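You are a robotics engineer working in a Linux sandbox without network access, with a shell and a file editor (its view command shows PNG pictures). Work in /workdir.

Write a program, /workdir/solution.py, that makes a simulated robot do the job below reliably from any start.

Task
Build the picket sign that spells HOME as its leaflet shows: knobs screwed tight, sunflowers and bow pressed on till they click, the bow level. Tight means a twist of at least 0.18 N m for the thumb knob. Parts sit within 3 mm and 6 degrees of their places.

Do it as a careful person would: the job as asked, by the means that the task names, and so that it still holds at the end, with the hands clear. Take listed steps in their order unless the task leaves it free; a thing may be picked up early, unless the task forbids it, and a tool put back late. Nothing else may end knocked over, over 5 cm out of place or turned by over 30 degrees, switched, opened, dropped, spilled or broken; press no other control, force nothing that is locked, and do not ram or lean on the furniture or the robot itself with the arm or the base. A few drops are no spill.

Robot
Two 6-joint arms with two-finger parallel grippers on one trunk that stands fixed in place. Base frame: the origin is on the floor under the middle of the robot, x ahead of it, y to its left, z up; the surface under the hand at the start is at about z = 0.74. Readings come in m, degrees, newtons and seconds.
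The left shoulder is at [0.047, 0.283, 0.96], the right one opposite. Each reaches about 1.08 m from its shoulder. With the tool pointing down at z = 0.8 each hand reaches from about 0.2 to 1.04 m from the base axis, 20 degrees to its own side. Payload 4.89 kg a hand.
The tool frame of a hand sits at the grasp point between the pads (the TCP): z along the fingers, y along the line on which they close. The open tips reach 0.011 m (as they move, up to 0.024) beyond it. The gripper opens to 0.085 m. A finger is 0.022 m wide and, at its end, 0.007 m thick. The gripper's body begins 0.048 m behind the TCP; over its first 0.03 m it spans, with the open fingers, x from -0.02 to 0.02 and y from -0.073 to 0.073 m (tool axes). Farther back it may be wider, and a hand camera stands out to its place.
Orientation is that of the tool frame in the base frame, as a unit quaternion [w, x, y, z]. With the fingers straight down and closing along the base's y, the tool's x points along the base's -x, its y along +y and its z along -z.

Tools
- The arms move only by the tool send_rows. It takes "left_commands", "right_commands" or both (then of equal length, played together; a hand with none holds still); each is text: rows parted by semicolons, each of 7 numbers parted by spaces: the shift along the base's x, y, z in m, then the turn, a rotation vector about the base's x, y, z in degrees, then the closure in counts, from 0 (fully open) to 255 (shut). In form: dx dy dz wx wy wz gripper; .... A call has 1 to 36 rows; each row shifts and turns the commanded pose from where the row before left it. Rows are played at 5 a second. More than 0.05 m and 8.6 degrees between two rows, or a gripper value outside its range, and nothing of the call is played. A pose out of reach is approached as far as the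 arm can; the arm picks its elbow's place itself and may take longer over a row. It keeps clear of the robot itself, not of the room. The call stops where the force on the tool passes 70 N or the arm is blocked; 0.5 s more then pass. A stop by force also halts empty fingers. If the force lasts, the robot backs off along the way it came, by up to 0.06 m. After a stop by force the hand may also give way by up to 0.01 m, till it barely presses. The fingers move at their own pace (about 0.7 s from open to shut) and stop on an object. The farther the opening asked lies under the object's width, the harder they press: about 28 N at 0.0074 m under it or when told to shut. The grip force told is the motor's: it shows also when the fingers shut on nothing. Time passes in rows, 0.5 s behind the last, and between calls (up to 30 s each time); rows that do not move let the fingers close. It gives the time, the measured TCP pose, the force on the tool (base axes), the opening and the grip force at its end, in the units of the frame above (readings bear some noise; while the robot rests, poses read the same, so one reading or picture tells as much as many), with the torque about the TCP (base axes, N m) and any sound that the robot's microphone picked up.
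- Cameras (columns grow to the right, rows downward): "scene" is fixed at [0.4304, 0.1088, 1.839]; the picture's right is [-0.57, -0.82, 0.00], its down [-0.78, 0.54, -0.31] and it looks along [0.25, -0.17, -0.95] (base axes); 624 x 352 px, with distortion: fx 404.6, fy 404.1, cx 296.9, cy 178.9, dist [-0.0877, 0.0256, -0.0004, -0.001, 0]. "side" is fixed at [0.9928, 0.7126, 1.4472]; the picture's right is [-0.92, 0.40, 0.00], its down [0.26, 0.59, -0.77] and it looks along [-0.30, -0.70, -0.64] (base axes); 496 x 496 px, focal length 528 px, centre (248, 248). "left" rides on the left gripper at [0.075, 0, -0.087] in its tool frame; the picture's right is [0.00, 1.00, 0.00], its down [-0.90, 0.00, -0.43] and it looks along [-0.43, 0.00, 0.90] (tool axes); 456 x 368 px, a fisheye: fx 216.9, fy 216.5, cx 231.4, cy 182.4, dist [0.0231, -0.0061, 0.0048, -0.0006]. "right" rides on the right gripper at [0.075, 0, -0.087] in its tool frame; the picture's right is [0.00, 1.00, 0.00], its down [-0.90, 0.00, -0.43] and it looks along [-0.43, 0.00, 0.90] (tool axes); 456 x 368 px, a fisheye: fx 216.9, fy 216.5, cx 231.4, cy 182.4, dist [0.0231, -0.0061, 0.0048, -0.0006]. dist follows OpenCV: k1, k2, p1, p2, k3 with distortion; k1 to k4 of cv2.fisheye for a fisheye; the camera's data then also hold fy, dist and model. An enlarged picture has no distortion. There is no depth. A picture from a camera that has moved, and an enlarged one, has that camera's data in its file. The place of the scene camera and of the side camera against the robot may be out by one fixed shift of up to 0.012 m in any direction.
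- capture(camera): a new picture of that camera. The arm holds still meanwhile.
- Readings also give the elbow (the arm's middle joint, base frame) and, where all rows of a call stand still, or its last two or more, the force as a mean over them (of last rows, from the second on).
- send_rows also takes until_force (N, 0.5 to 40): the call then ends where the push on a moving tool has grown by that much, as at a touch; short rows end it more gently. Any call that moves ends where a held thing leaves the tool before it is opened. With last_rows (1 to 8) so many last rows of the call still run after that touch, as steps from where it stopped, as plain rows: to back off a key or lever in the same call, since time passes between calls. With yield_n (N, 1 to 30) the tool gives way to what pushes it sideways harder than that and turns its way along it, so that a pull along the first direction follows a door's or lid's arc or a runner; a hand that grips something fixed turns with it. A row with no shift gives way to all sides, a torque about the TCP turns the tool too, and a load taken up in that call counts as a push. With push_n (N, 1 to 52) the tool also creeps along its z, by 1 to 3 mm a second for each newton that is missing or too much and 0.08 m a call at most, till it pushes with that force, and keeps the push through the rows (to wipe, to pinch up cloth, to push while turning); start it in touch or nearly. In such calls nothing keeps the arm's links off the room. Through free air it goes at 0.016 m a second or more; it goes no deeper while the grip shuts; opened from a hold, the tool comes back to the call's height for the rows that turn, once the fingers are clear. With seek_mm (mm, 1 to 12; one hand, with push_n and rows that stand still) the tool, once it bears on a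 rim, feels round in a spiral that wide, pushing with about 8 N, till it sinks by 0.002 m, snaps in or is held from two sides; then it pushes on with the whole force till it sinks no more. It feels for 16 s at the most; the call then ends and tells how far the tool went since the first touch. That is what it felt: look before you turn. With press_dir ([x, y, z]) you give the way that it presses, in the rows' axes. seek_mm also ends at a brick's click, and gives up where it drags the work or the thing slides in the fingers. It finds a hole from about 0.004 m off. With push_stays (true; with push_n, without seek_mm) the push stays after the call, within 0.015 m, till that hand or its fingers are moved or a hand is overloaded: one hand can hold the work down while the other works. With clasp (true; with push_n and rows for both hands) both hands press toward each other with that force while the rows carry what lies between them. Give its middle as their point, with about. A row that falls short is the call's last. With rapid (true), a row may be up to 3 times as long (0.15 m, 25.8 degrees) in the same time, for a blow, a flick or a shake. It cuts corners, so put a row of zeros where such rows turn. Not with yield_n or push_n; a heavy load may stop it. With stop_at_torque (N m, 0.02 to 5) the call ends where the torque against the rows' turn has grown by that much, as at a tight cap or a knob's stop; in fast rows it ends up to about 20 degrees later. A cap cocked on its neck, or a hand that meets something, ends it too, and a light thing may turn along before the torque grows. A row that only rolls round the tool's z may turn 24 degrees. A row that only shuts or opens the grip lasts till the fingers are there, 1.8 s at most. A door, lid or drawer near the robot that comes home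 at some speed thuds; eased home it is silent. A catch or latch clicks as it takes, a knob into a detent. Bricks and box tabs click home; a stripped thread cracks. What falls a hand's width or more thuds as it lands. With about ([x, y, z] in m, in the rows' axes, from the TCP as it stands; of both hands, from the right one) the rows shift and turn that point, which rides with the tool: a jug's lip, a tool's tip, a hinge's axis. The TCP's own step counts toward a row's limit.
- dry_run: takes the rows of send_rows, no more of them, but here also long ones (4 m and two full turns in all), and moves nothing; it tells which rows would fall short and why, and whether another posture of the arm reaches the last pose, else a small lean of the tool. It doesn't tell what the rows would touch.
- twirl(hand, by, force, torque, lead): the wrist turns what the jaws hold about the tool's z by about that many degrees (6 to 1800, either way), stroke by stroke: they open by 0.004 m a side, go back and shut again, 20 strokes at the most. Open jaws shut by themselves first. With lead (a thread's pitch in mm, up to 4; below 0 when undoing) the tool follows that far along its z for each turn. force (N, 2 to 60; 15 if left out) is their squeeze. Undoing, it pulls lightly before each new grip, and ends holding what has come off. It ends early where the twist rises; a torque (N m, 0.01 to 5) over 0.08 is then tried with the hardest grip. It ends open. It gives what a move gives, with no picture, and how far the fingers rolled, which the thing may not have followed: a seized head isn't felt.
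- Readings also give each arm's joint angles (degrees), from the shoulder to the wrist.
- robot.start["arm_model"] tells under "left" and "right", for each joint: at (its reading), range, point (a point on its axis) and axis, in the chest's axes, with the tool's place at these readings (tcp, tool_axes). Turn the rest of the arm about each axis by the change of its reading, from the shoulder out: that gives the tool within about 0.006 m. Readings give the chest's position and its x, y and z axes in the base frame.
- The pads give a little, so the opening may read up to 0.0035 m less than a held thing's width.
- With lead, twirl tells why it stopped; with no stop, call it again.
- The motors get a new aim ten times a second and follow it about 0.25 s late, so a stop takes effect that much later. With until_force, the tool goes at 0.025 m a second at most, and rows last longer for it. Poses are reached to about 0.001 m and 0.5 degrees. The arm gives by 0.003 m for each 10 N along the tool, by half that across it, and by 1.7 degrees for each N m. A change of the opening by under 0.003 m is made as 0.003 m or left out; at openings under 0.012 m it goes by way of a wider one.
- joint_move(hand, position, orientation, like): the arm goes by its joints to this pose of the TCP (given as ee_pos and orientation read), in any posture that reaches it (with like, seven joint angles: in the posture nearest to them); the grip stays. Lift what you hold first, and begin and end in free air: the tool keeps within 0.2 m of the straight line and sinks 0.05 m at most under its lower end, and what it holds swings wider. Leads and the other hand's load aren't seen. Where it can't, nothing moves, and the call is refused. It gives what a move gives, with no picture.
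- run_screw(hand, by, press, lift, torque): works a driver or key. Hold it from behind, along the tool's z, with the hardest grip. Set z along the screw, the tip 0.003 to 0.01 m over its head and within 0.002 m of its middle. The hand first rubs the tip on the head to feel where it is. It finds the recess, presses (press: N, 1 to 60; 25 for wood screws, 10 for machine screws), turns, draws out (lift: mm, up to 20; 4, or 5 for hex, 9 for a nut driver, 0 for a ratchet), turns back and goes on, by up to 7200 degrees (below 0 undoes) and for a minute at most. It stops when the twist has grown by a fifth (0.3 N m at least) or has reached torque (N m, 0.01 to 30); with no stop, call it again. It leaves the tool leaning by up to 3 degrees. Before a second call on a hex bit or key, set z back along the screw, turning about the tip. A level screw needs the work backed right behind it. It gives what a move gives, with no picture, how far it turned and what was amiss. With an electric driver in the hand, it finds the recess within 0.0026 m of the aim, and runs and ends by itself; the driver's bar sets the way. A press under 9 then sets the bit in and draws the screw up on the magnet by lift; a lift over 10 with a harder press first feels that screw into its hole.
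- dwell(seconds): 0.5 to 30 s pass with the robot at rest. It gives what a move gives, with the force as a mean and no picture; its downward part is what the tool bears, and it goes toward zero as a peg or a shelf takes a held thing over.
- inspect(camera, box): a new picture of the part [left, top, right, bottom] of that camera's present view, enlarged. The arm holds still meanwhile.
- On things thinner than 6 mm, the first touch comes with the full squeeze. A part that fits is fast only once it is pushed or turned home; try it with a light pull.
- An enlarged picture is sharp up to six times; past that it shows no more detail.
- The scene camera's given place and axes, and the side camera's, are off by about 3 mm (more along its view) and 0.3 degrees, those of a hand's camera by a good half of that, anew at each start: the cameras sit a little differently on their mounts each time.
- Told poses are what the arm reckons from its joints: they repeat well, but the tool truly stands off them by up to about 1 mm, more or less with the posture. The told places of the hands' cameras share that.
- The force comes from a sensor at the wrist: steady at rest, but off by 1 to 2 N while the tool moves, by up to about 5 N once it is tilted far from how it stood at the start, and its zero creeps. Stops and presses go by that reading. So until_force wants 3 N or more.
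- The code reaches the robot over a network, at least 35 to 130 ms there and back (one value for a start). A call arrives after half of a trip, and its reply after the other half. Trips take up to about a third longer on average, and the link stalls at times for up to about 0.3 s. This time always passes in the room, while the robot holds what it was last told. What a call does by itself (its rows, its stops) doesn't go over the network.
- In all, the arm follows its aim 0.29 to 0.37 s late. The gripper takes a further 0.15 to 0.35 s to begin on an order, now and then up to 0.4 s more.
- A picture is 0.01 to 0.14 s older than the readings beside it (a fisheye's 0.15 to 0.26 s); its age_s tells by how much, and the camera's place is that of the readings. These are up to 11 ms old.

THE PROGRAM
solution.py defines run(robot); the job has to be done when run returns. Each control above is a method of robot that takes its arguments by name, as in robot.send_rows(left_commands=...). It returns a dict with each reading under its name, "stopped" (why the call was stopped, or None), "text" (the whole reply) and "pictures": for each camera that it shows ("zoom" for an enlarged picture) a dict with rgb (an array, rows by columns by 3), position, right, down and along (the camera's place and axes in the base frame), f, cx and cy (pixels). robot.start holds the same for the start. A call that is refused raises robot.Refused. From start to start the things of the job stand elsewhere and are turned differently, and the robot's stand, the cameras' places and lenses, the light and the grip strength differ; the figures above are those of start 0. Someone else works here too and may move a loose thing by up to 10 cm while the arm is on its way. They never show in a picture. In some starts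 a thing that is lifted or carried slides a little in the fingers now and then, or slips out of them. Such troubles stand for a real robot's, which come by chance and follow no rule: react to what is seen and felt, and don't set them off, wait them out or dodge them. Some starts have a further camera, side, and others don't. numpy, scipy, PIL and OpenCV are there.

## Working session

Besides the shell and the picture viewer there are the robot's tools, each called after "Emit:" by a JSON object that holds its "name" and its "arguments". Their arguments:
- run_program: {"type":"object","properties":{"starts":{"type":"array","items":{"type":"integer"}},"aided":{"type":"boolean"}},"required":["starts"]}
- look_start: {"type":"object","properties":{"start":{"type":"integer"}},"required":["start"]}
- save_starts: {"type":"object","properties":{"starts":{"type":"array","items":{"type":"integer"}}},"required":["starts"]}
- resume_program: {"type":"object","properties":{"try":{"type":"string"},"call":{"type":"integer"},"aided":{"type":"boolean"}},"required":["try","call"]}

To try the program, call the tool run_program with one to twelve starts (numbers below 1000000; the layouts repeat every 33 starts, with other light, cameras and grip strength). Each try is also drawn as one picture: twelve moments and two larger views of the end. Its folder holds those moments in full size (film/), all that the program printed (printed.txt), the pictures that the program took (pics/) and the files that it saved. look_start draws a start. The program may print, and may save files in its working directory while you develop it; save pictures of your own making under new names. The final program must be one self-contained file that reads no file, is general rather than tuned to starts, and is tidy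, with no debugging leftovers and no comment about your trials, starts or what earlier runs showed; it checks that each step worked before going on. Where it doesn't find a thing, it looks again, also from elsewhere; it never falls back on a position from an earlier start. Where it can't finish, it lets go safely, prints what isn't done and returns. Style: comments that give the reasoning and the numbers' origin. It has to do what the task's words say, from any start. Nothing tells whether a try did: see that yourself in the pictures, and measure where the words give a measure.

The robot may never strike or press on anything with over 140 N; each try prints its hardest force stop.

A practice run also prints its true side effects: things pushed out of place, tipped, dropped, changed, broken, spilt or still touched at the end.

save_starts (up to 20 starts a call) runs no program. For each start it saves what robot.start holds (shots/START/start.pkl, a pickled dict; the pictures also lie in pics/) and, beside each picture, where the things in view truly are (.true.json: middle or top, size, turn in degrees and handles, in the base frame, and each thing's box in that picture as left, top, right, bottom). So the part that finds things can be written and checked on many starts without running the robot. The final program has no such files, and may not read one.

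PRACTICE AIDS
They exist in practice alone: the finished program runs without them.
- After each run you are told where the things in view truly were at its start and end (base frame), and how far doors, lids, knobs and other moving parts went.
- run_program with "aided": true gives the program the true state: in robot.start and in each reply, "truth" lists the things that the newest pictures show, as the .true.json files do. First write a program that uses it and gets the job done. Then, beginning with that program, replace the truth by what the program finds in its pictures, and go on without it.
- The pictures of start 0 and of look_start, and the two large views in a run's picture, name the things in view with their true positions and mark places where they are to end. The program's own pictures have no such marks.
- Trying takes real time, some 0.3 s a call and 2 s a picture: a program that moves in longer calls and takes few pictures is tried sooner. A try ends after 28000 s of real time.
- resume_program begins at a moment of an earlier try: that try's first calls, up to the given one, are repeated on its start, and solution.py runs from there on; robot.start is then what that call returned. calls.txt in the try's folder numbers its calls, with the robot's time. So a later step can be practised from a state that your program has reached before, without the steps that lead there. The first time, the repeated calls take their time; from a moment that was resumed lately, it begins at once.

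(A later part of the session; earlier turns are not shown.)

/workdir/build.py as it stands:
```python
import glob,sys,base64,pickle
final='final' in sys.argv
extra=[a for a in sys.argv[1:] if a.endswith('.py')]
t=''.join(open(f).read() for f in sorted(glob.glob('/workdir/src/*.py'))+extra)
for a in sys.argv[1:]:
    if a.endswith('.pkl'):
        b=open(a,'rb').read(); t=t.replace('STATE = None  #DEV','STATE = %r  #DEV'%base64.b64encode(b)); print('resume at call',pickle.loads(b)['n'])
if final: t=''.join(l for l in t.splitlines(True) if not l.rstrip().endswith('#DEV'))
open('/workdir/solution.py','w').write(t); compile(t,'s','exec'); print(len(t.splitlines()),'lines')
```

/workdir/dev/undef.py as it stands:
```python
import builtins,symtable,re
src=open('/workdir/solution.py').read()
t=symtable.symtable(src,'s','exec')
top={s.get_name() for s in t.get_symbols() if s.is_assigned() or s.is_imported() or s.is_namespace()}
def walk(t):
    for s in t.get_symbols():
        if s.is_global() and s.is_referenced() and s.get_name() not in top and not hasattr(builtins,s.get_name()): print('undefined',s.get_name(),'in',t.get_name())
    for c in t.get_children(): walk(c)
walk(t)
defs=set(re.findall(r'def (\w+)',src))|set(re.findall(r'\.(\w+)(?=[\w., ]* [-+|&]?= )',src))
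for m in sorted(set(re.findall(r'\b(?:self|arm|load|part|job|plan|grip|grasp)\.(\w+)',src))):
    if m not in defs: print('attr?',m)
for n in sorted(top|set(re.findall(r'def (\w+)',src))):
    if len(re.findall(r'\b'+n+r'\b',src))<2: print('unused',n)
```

```bash
cd /workdir; cmp solution.py /tmp/final_v2.py && echo same; diff -r src /tmp/src_final_v2; ls runs | tail -15
```

```text
same
diff -r src/70_handling.py /tmp/src_final_v2/70_handling.py
328,329c328,329
<         def on_top(way, lean, spin):  # a hand leans to reach farther or to pass the leaflet
<             axes = rot_z(bearing + way) @ rot([0, -lean, 0]) @ rot_z(spin) @ DOWN
---
>         def on_top(lean, spin):  # a leaning hand reaches farther; its tips' lowest edge then bears
>             axes = rot_z(bearing) @ rot([0, -lean, 0]) @ rot_z(spin) @ DOWN
331,332c331,332
<             lowest = tips[tips[:, 2] < tips[:, 2].min() + MM].mean(0)
<             return frame(np.r_[part.middle[:2], top] - lowest, axes)
---
>             edge = tips[tips[:, 2] < tips[:, 2].min() + MM].mean(0)
>             return frame(np.r_[part.middle[:2], top] - edge, axes)
340,341c340,341
<         angles = itertools.product((0, -30, 30, -60, 60), range(0, 41, 10), (0, -45, 45, -90, 90))
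<         tool = min(itertools.starmap(on_top, angles), key=cost)
---
>         tool = min(itertools.starmap(on_top, itertools.product((0, 10, 20), range(-90, 91, 45))),
>                    key=cost)
063_start61
063_start62
063_start63
064_start64
064_start65
064_start86
064_start87
064_start88
064_start89
064_start90
064_start91
064_start92
064_start93
064_start94
064_start95
```

View /workdir/runs/064_start92/film.png

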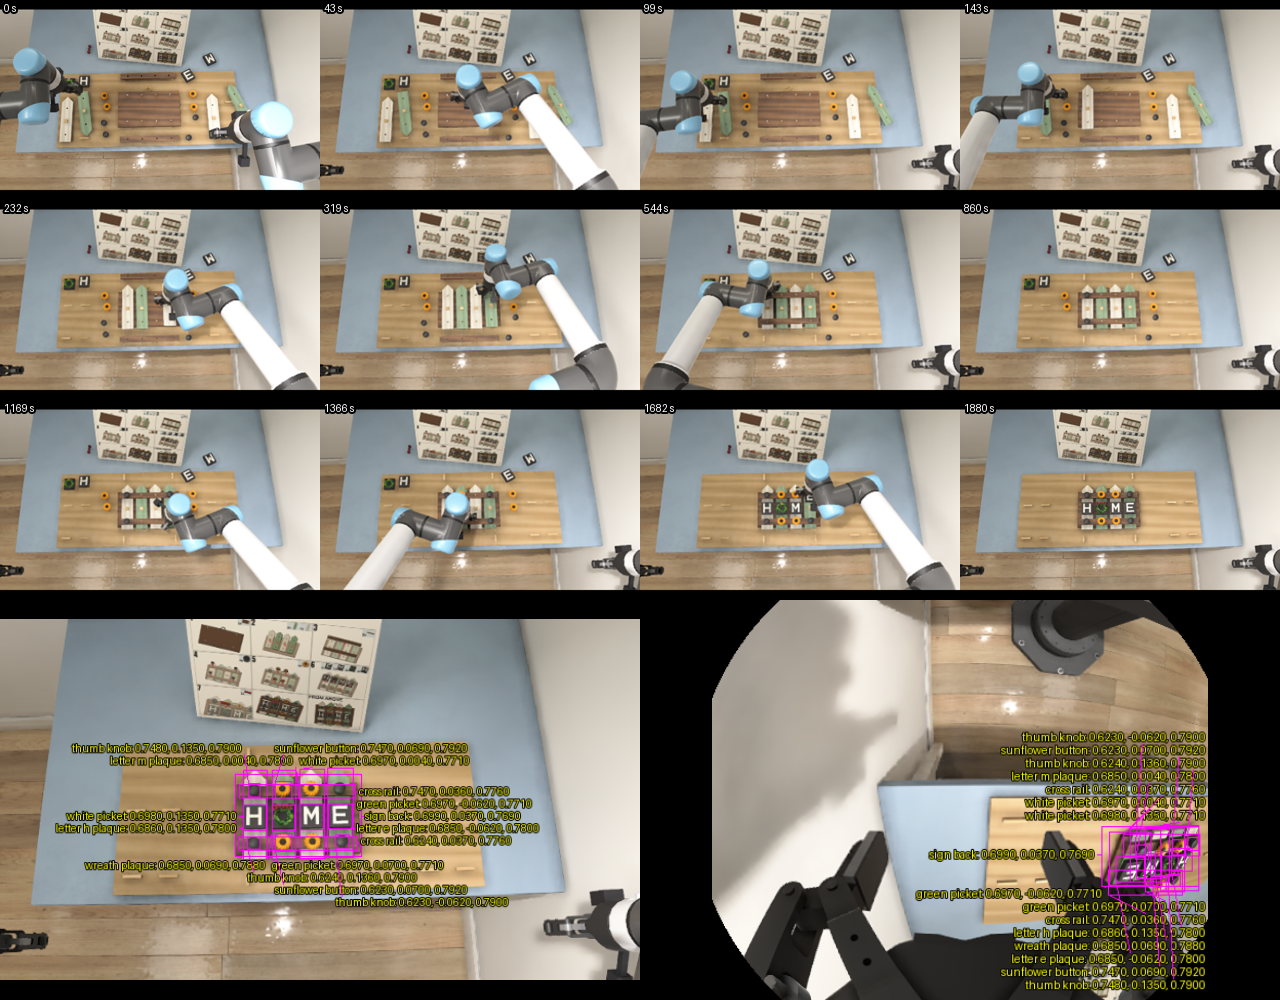

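```bash
cd /workdir; ls runs/064_start92; cat runs/064_start92/printed.txt | head -20; ls dev | tr '\n' ' '; sed -n 305,375p src/70_handling.py
```

```text
calls.txt
film
film.png
pics
printed.txt
solution.py
The sign is finished.
C0.pkl ba.py base0.py base1.py brief.sh edges.py ev.sh lg.sh mkat.py mkdrop.py motif.py motif2.py mounts11.pkl off.py pics.py raw.py redo.py relocate.py roll.py s1.txt s2.txt seated.py seated2.py slips.py src_014 src_before_tidy stock.py sub.py t.png t.py t1.py t10.py t105.py t11.py t2.py t3.py t4.py t5.py t6.py t7.py t8.py t9.py tumb.py tumb2.py tumble_test.py undef.py unused.py util.py vis.py x_a.py x_drops.py x_dry.py x_face.py x_faults.py x_flip.py x_look.py x_one.py x_pk.py x_slips.py x_survey.py                        key=lambda fit: fit.share)
            note('    SLID? %.2f %.2f' % (fit.share, best.share))  #DEV
            fit = best if best.share > fit.share + 0.1 else fit
        hold, part.pose = inverse(view.tool) @ fit.pose, fit.pose
        note('    in hand', view.number, 'shift', (hold - load.hold)[:3, 3] * 1000, 'turn', rotvec(hold[:3, :3] @ load.hold[:3, :3].T), 'share %.2f' % fit.share, 'w', load.arm.opening)  #DEV
        load.hold = hold
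        return fit.share > 0.25

    def drag_free(self, part):
        """Draw a part that is hemmed in 20 mm toward the open, with shut fingers on its top.

        Under 4 N the pads hold better than the part's underside, and too weakly to move the sign.
        """
        arm, others = self.arm_for(part), self.others(part) + self.room.leaflet
        points = carry(part.pose, part.model.inner)
        points[:, 2] = top = part.corners[:, 2].max()
        bearing = arm.posture(frame(part.middle, DOWN)).bearing
        half = self.back.middle + [0, 0.3 * arm.sense, 0]

        def openness(step):  # among equally open ways, the one toward the arm's half of the board
            return (sum(clearance(points + step * share, others) for share in (0.3, 0.6, 1))
                    - 0.1 * np.linalg.norm(part.middle + step - half))

        def on_top(way, lean, spin):  # a hand leans to reach farther or to pass the leaflet
            axes = rot_z(bearing + way) @ rot([0, -lean, 0]) @ rot_z(spin) @ DOWN
            tips = outline(oblong(-11, 11, -7, 7), tip_reach(0) / MM) @ axes.T
            lowest = tips[tips[:, 2] < tips[:, 2].min() + MM].mean(0)
            return frame(np.r_[part.middle[:2], top] - lowest, axes)

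        def cost(tool):
            return lean_cost(tool) + sum(
                self.crowding(end, 0, others) if self.may_go(arm, end) else np.inf
                for end in (tool, shifted(tool, step)))

        step = max(ring(20, 0, count=12), key=openness)
        angles = itertools.product((0, -30, 30, -60, 60), range(0, 41, 10), (0, -45, 45, -90, 90))
        tool = min(itertools.starmap(on_top, angles), key=cost)
        part.put_off += 1
        note('  DRAG', step * 1000, cost(tool), show(tool))  #DEV
        if cost(tool) < np.inf:
            self.hover(arm, tool, 0)
            arm.settle(shifted(tool, UP * 0.006))
            if self.touch_down(arm, -UP, [1] * round((top - part.middle[2]) / MM + 8), 3):
                arm.slide(step, 0.002, push_n=4)
            note('    dragged', (arm.pose - tool)[:3, 3] * 1000, arm.force)  #DEV
            arm.slide(0.04 * UP, 0.01)

    # ---- putting down

    @staticmethod
    def unload(arm):
        """Draw back till the tool no longer presses, or it would spring forward when opened."""
        for _ in range(4):
            if arm.force[2] > 2.5:
                arm.slide(UP * GIVE * (arm.force[2] + 1), rest=2)

    def let_go(self, load, spare=0.003):
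        """Take the push off, open just enough and draw the fingers out."""
        arm = load.arm
        arm.load, load.part.pose = None, load.pose
        self.unload(arm)
        arm.jaws(load.width + spare)
        arm.slide(-0.03 * arm.pose[:3, 2], 0.01)

    def put_down(self, load, goal):
        self.travel(load.arm, shifted(load.tool_for(goal), UP * 0.03))
        self.look_at_load(load)
        if not load.arm.move(shifted(load.tool_for(goal), UP * 0.008), rest=0, until_force=6):
            self.touch_down(load.arm, -UP, [1] * 22, 4)
        self.let_go(load, 0.01)
```

```bash
cd /workdir; printf "\n\nSTOP = 99\n" > dev/x_one.py; python3 build.py dev/x_one.py runs/053_start26/state_18.pkl; ls runs | sed -n '/^05[3-9]\|^06[0-2]/p' | tr '\n' ' '
```

```text
resume at call 827
2622 lines
053_start25 053_start26 053_start28 054_start26 055_start26 056_start26 057_start26 058_start26 059_start26 060_start26 061_start26 062_start26 
```

Emit:
{"name": "resume_program", "arguments": {"try": "053_start26", "call": 827}}

```text
start 26: the program ran to its end; ended at 1901 s after 170 calls; force stops 0; side effects: none; picture: runs/065_start26/film.png
truly, at the start (base frame, m): sign back middle [0.7, 0.035, 0.769], turned -90.0 degrees; white picket middle [0.647, 0.42, 0.765], turned -90.0 degrees; green picket middle [0.67, 0.335, 0.763], turned 97.0 degrees; white picket middle [0.647, -0.265, 0.765], turned -90.0 degrees; green picket middle [0.702, -0.396, 0.76], turned -66.0 degrees; cross rail middle [0.547, 0.035, 0.761], turned -90.0 degrees; cross rail middle [0.85, 0.035, 0.761], turned -90.0 degrees; letter h plaque middle [0.832, 0.348, 0.757], turned -91.0 degrees; wreath plaque middle [0.82, 0.42, 0.765], turned -90.0 degrees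; letter m plaque middle [0.941, -0.277, 0.748], turned 114.0 degrees; letter e plaque middle [0.851, -0.16, 0.757], turned -62.0 degrees; thumb knob middle [0.571, 0.235, 0.758], turned 34.0 degrees; sunflower button middle [0.701, 0.232, 0.759], turned 82.0 degrees; thumb knob middle [0.625, 0.245, 0.758], turned -90.0 degrees; sunflower button middle [0.755, 0.245, 0.759], turned -90.0 degrees; thumb knob middle [0.548, -0.143, 0.758], turned 11.0 degrees
truly, at the end (base frame, m): sign back middle [0.698, 0.037, 0.769], turned -90.0 degrees; white picket middle [0.696, 0.135, 0.771], turned -91.0 degrees; green picket middle [0.696, 0.07, 0.771], turned -90.0 degrees; white picket middle [0.696, 0.004, 0.771], turned -90.0 degrees; green picket middle [0.696, -0.062, 0.771], turned -90.0 degrees; cross rail middle [0.622, 0.037, 0.776], turned -90.0 degrees; cross rail middle [0.747, 0.036, 0.776], turned -90.0 degrees; letter h plaque middle [0.685, 0.135, 0.78], turned -91.0 degrees; wreath plaque middle [0.685, 0.07, 0.788], turned -90.0 degrees; letter m plaque middle [0.685, 0.004, 0.78], turned -90.0 degrees; letter e plaque middle [0.685, -0.062, 0.78], turned -90.0 degrees; thumb knob middle [0.623, 0.136, 0.79], turned 8.0 degrees; sunflower button middle [0.747, 0.07, 0.792], turned 81.0 degrees; thumb knob middle [0.747, 0.136, 0.79], turned -112.0 degrees; sunflower button middle [0.623, 0.07, 0.792], turned -90.0 degrees; thumb knob middle [0.622, -0.062, 0.79], turned -16.0 degrees
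The sign is finished.
```

```bash
cd /workdir; grep -n "DRAG\|dragged\|click\|Trouble\|TROUBLE\|bow" runs/065_start26/printed.txt | cut -c1-200 | head -20; python3 build.py final; awk 'length>100' solution.py; python3 dev/undef.py; python3 dev/unused.py; grep -n "DEV\|note(\|truth\|open(" solution.py | head; diff solution.py /tmp/final_v2.py; cp solution.py /tmp/final_v3.py; rm -rf /tmp/src_final_v3; cp -r src /tmp/src_final_v3
```

```text
2525 lines
attr? CELL
attr? PLACES
attr? bearing
attr? out
attr? stretch
attr? twist
attrs never read set()
2086,2087c2086,2087
<         def on_top(way, lean, spin):  # a hand leans to reach farther or to pass the leaflet
<             axes = rot_z(bearing + way) @ rot([0, -lean, 0]) @ rot_z(spin) @ DOWN
---
>         def on_top(lean, spin):  # a leaning hand reaches farther; its tips' lowest edge then bears
>             axes = rot_z(bearing) @ rot([0, -lean, 0]) @ rot_z(spin) @ DOWN
2089,2090c2089,2090
<             lowest = tips[tips[:, 2] < tips[:, 2].min() + MM].mean(0)
<             return frame(np.r_[part.middle[:2], top] - lowest, axes)
---
>             edge = tips[tips[:, 2] < tips[:, 2].min() + MM].mean(0)
>             return frame(np.r_[part.middle[:2], top] - edge, axes)
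2098,2099c2098,2099
<         angles = itertools.product((0, -30, 30, -60, 60), range(0, 41, 10), (0, -45, 45, -90, 90))
<         tool = min(itertools.starmap(on_top, angles), key=cost)
---
>         tool = min(itertools.starmap(on_top, itertools.product((0, 10, 20), range(-90, 91, 45))),
>                    key=cost)
```

```bash
cd /workdir; ls runs/065_start26; cat dev/brief.sh; grep -n "DRAG\|dragged\|click" runs/065_start26/*.txt | cut -c1-200 | head -20
```

```text
calls.txt
film
film.png
full.txt
log.txt
pics
printed.txt
solution.py
state_18.pkl
v000.pkl
v001.pkl
v002.pkl
v003.pkl
v004.pkl
v005.pkl
v006.pkl
v007.pkl
v008.pkl
v009.pkl
v010.pkl
v011.pkl
v012.pkl
v013.pkl
v014.pkl
v015.pkl
v016.pkl
v017.pkl
v018.pkl
v019.pkl
v020.pkl
v021.pkl
v022.pkl
v023.pkl
v024.pkl
v025.pkl
v026.pkl
v027.pkl
v028.pkl
v029.pkl
v030.pkl
v031.pkl
v032.pkl
v033.pkl
v034.pkl
for d in /workdir/runs/$1*; do echo "== $(basename $d) drops $(grep -c DROPPED $d/log.txt)"; grep -v "shows\|flat \|beside\|refind\|refit\|in hand\|sign \[\|host\|check\|stock\|calib\|hanger\|gripped\|down:\|letters\|poses\|twirl\|press:.*\(snap\|click\)\|wreath \[\|TEST\|EDGE\|SLID\|rehearsal" $d/log.txt | awk -v min=${2:-3} 'function out(){if(n>min)print s; n=0} /^STEP/{out(); s=$2" "$3": ";next} /located/{match($0,/tilt [0-9.]+/); s=s sprintf("L%d%s ",substr($0,RSTART+5,RLENGTH-5),($0~/NOT THERE/?"?":"")); n++; next} /plan/{s=s substr($2,1,3) " "; next} {s=s $1 " "} END{out()}' | cut -c1-${3:-330}; done
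runs/065_start26/full.txt:97:  DRAG [-20.   0.   0.] 0.4608843537414966 [1013.8  335.1  776.7] tilt 170.0 head 63.03
runs/065_start26/full.txt:105:    dragged [-19.16   0.54  -1.2 ] [1.6 1.1 3.6]
runs/065_start26/log.txt:26:  DRAG [-20.   0.   0.] 0.4608843537414966 [1013.8  335.1  776.7] tilt 170.0 head 63.03
runs/065_start26/log.txt:27:    dragged [-19.16   0.54  -1.2 ] [1.6 1.1 3.6]
```

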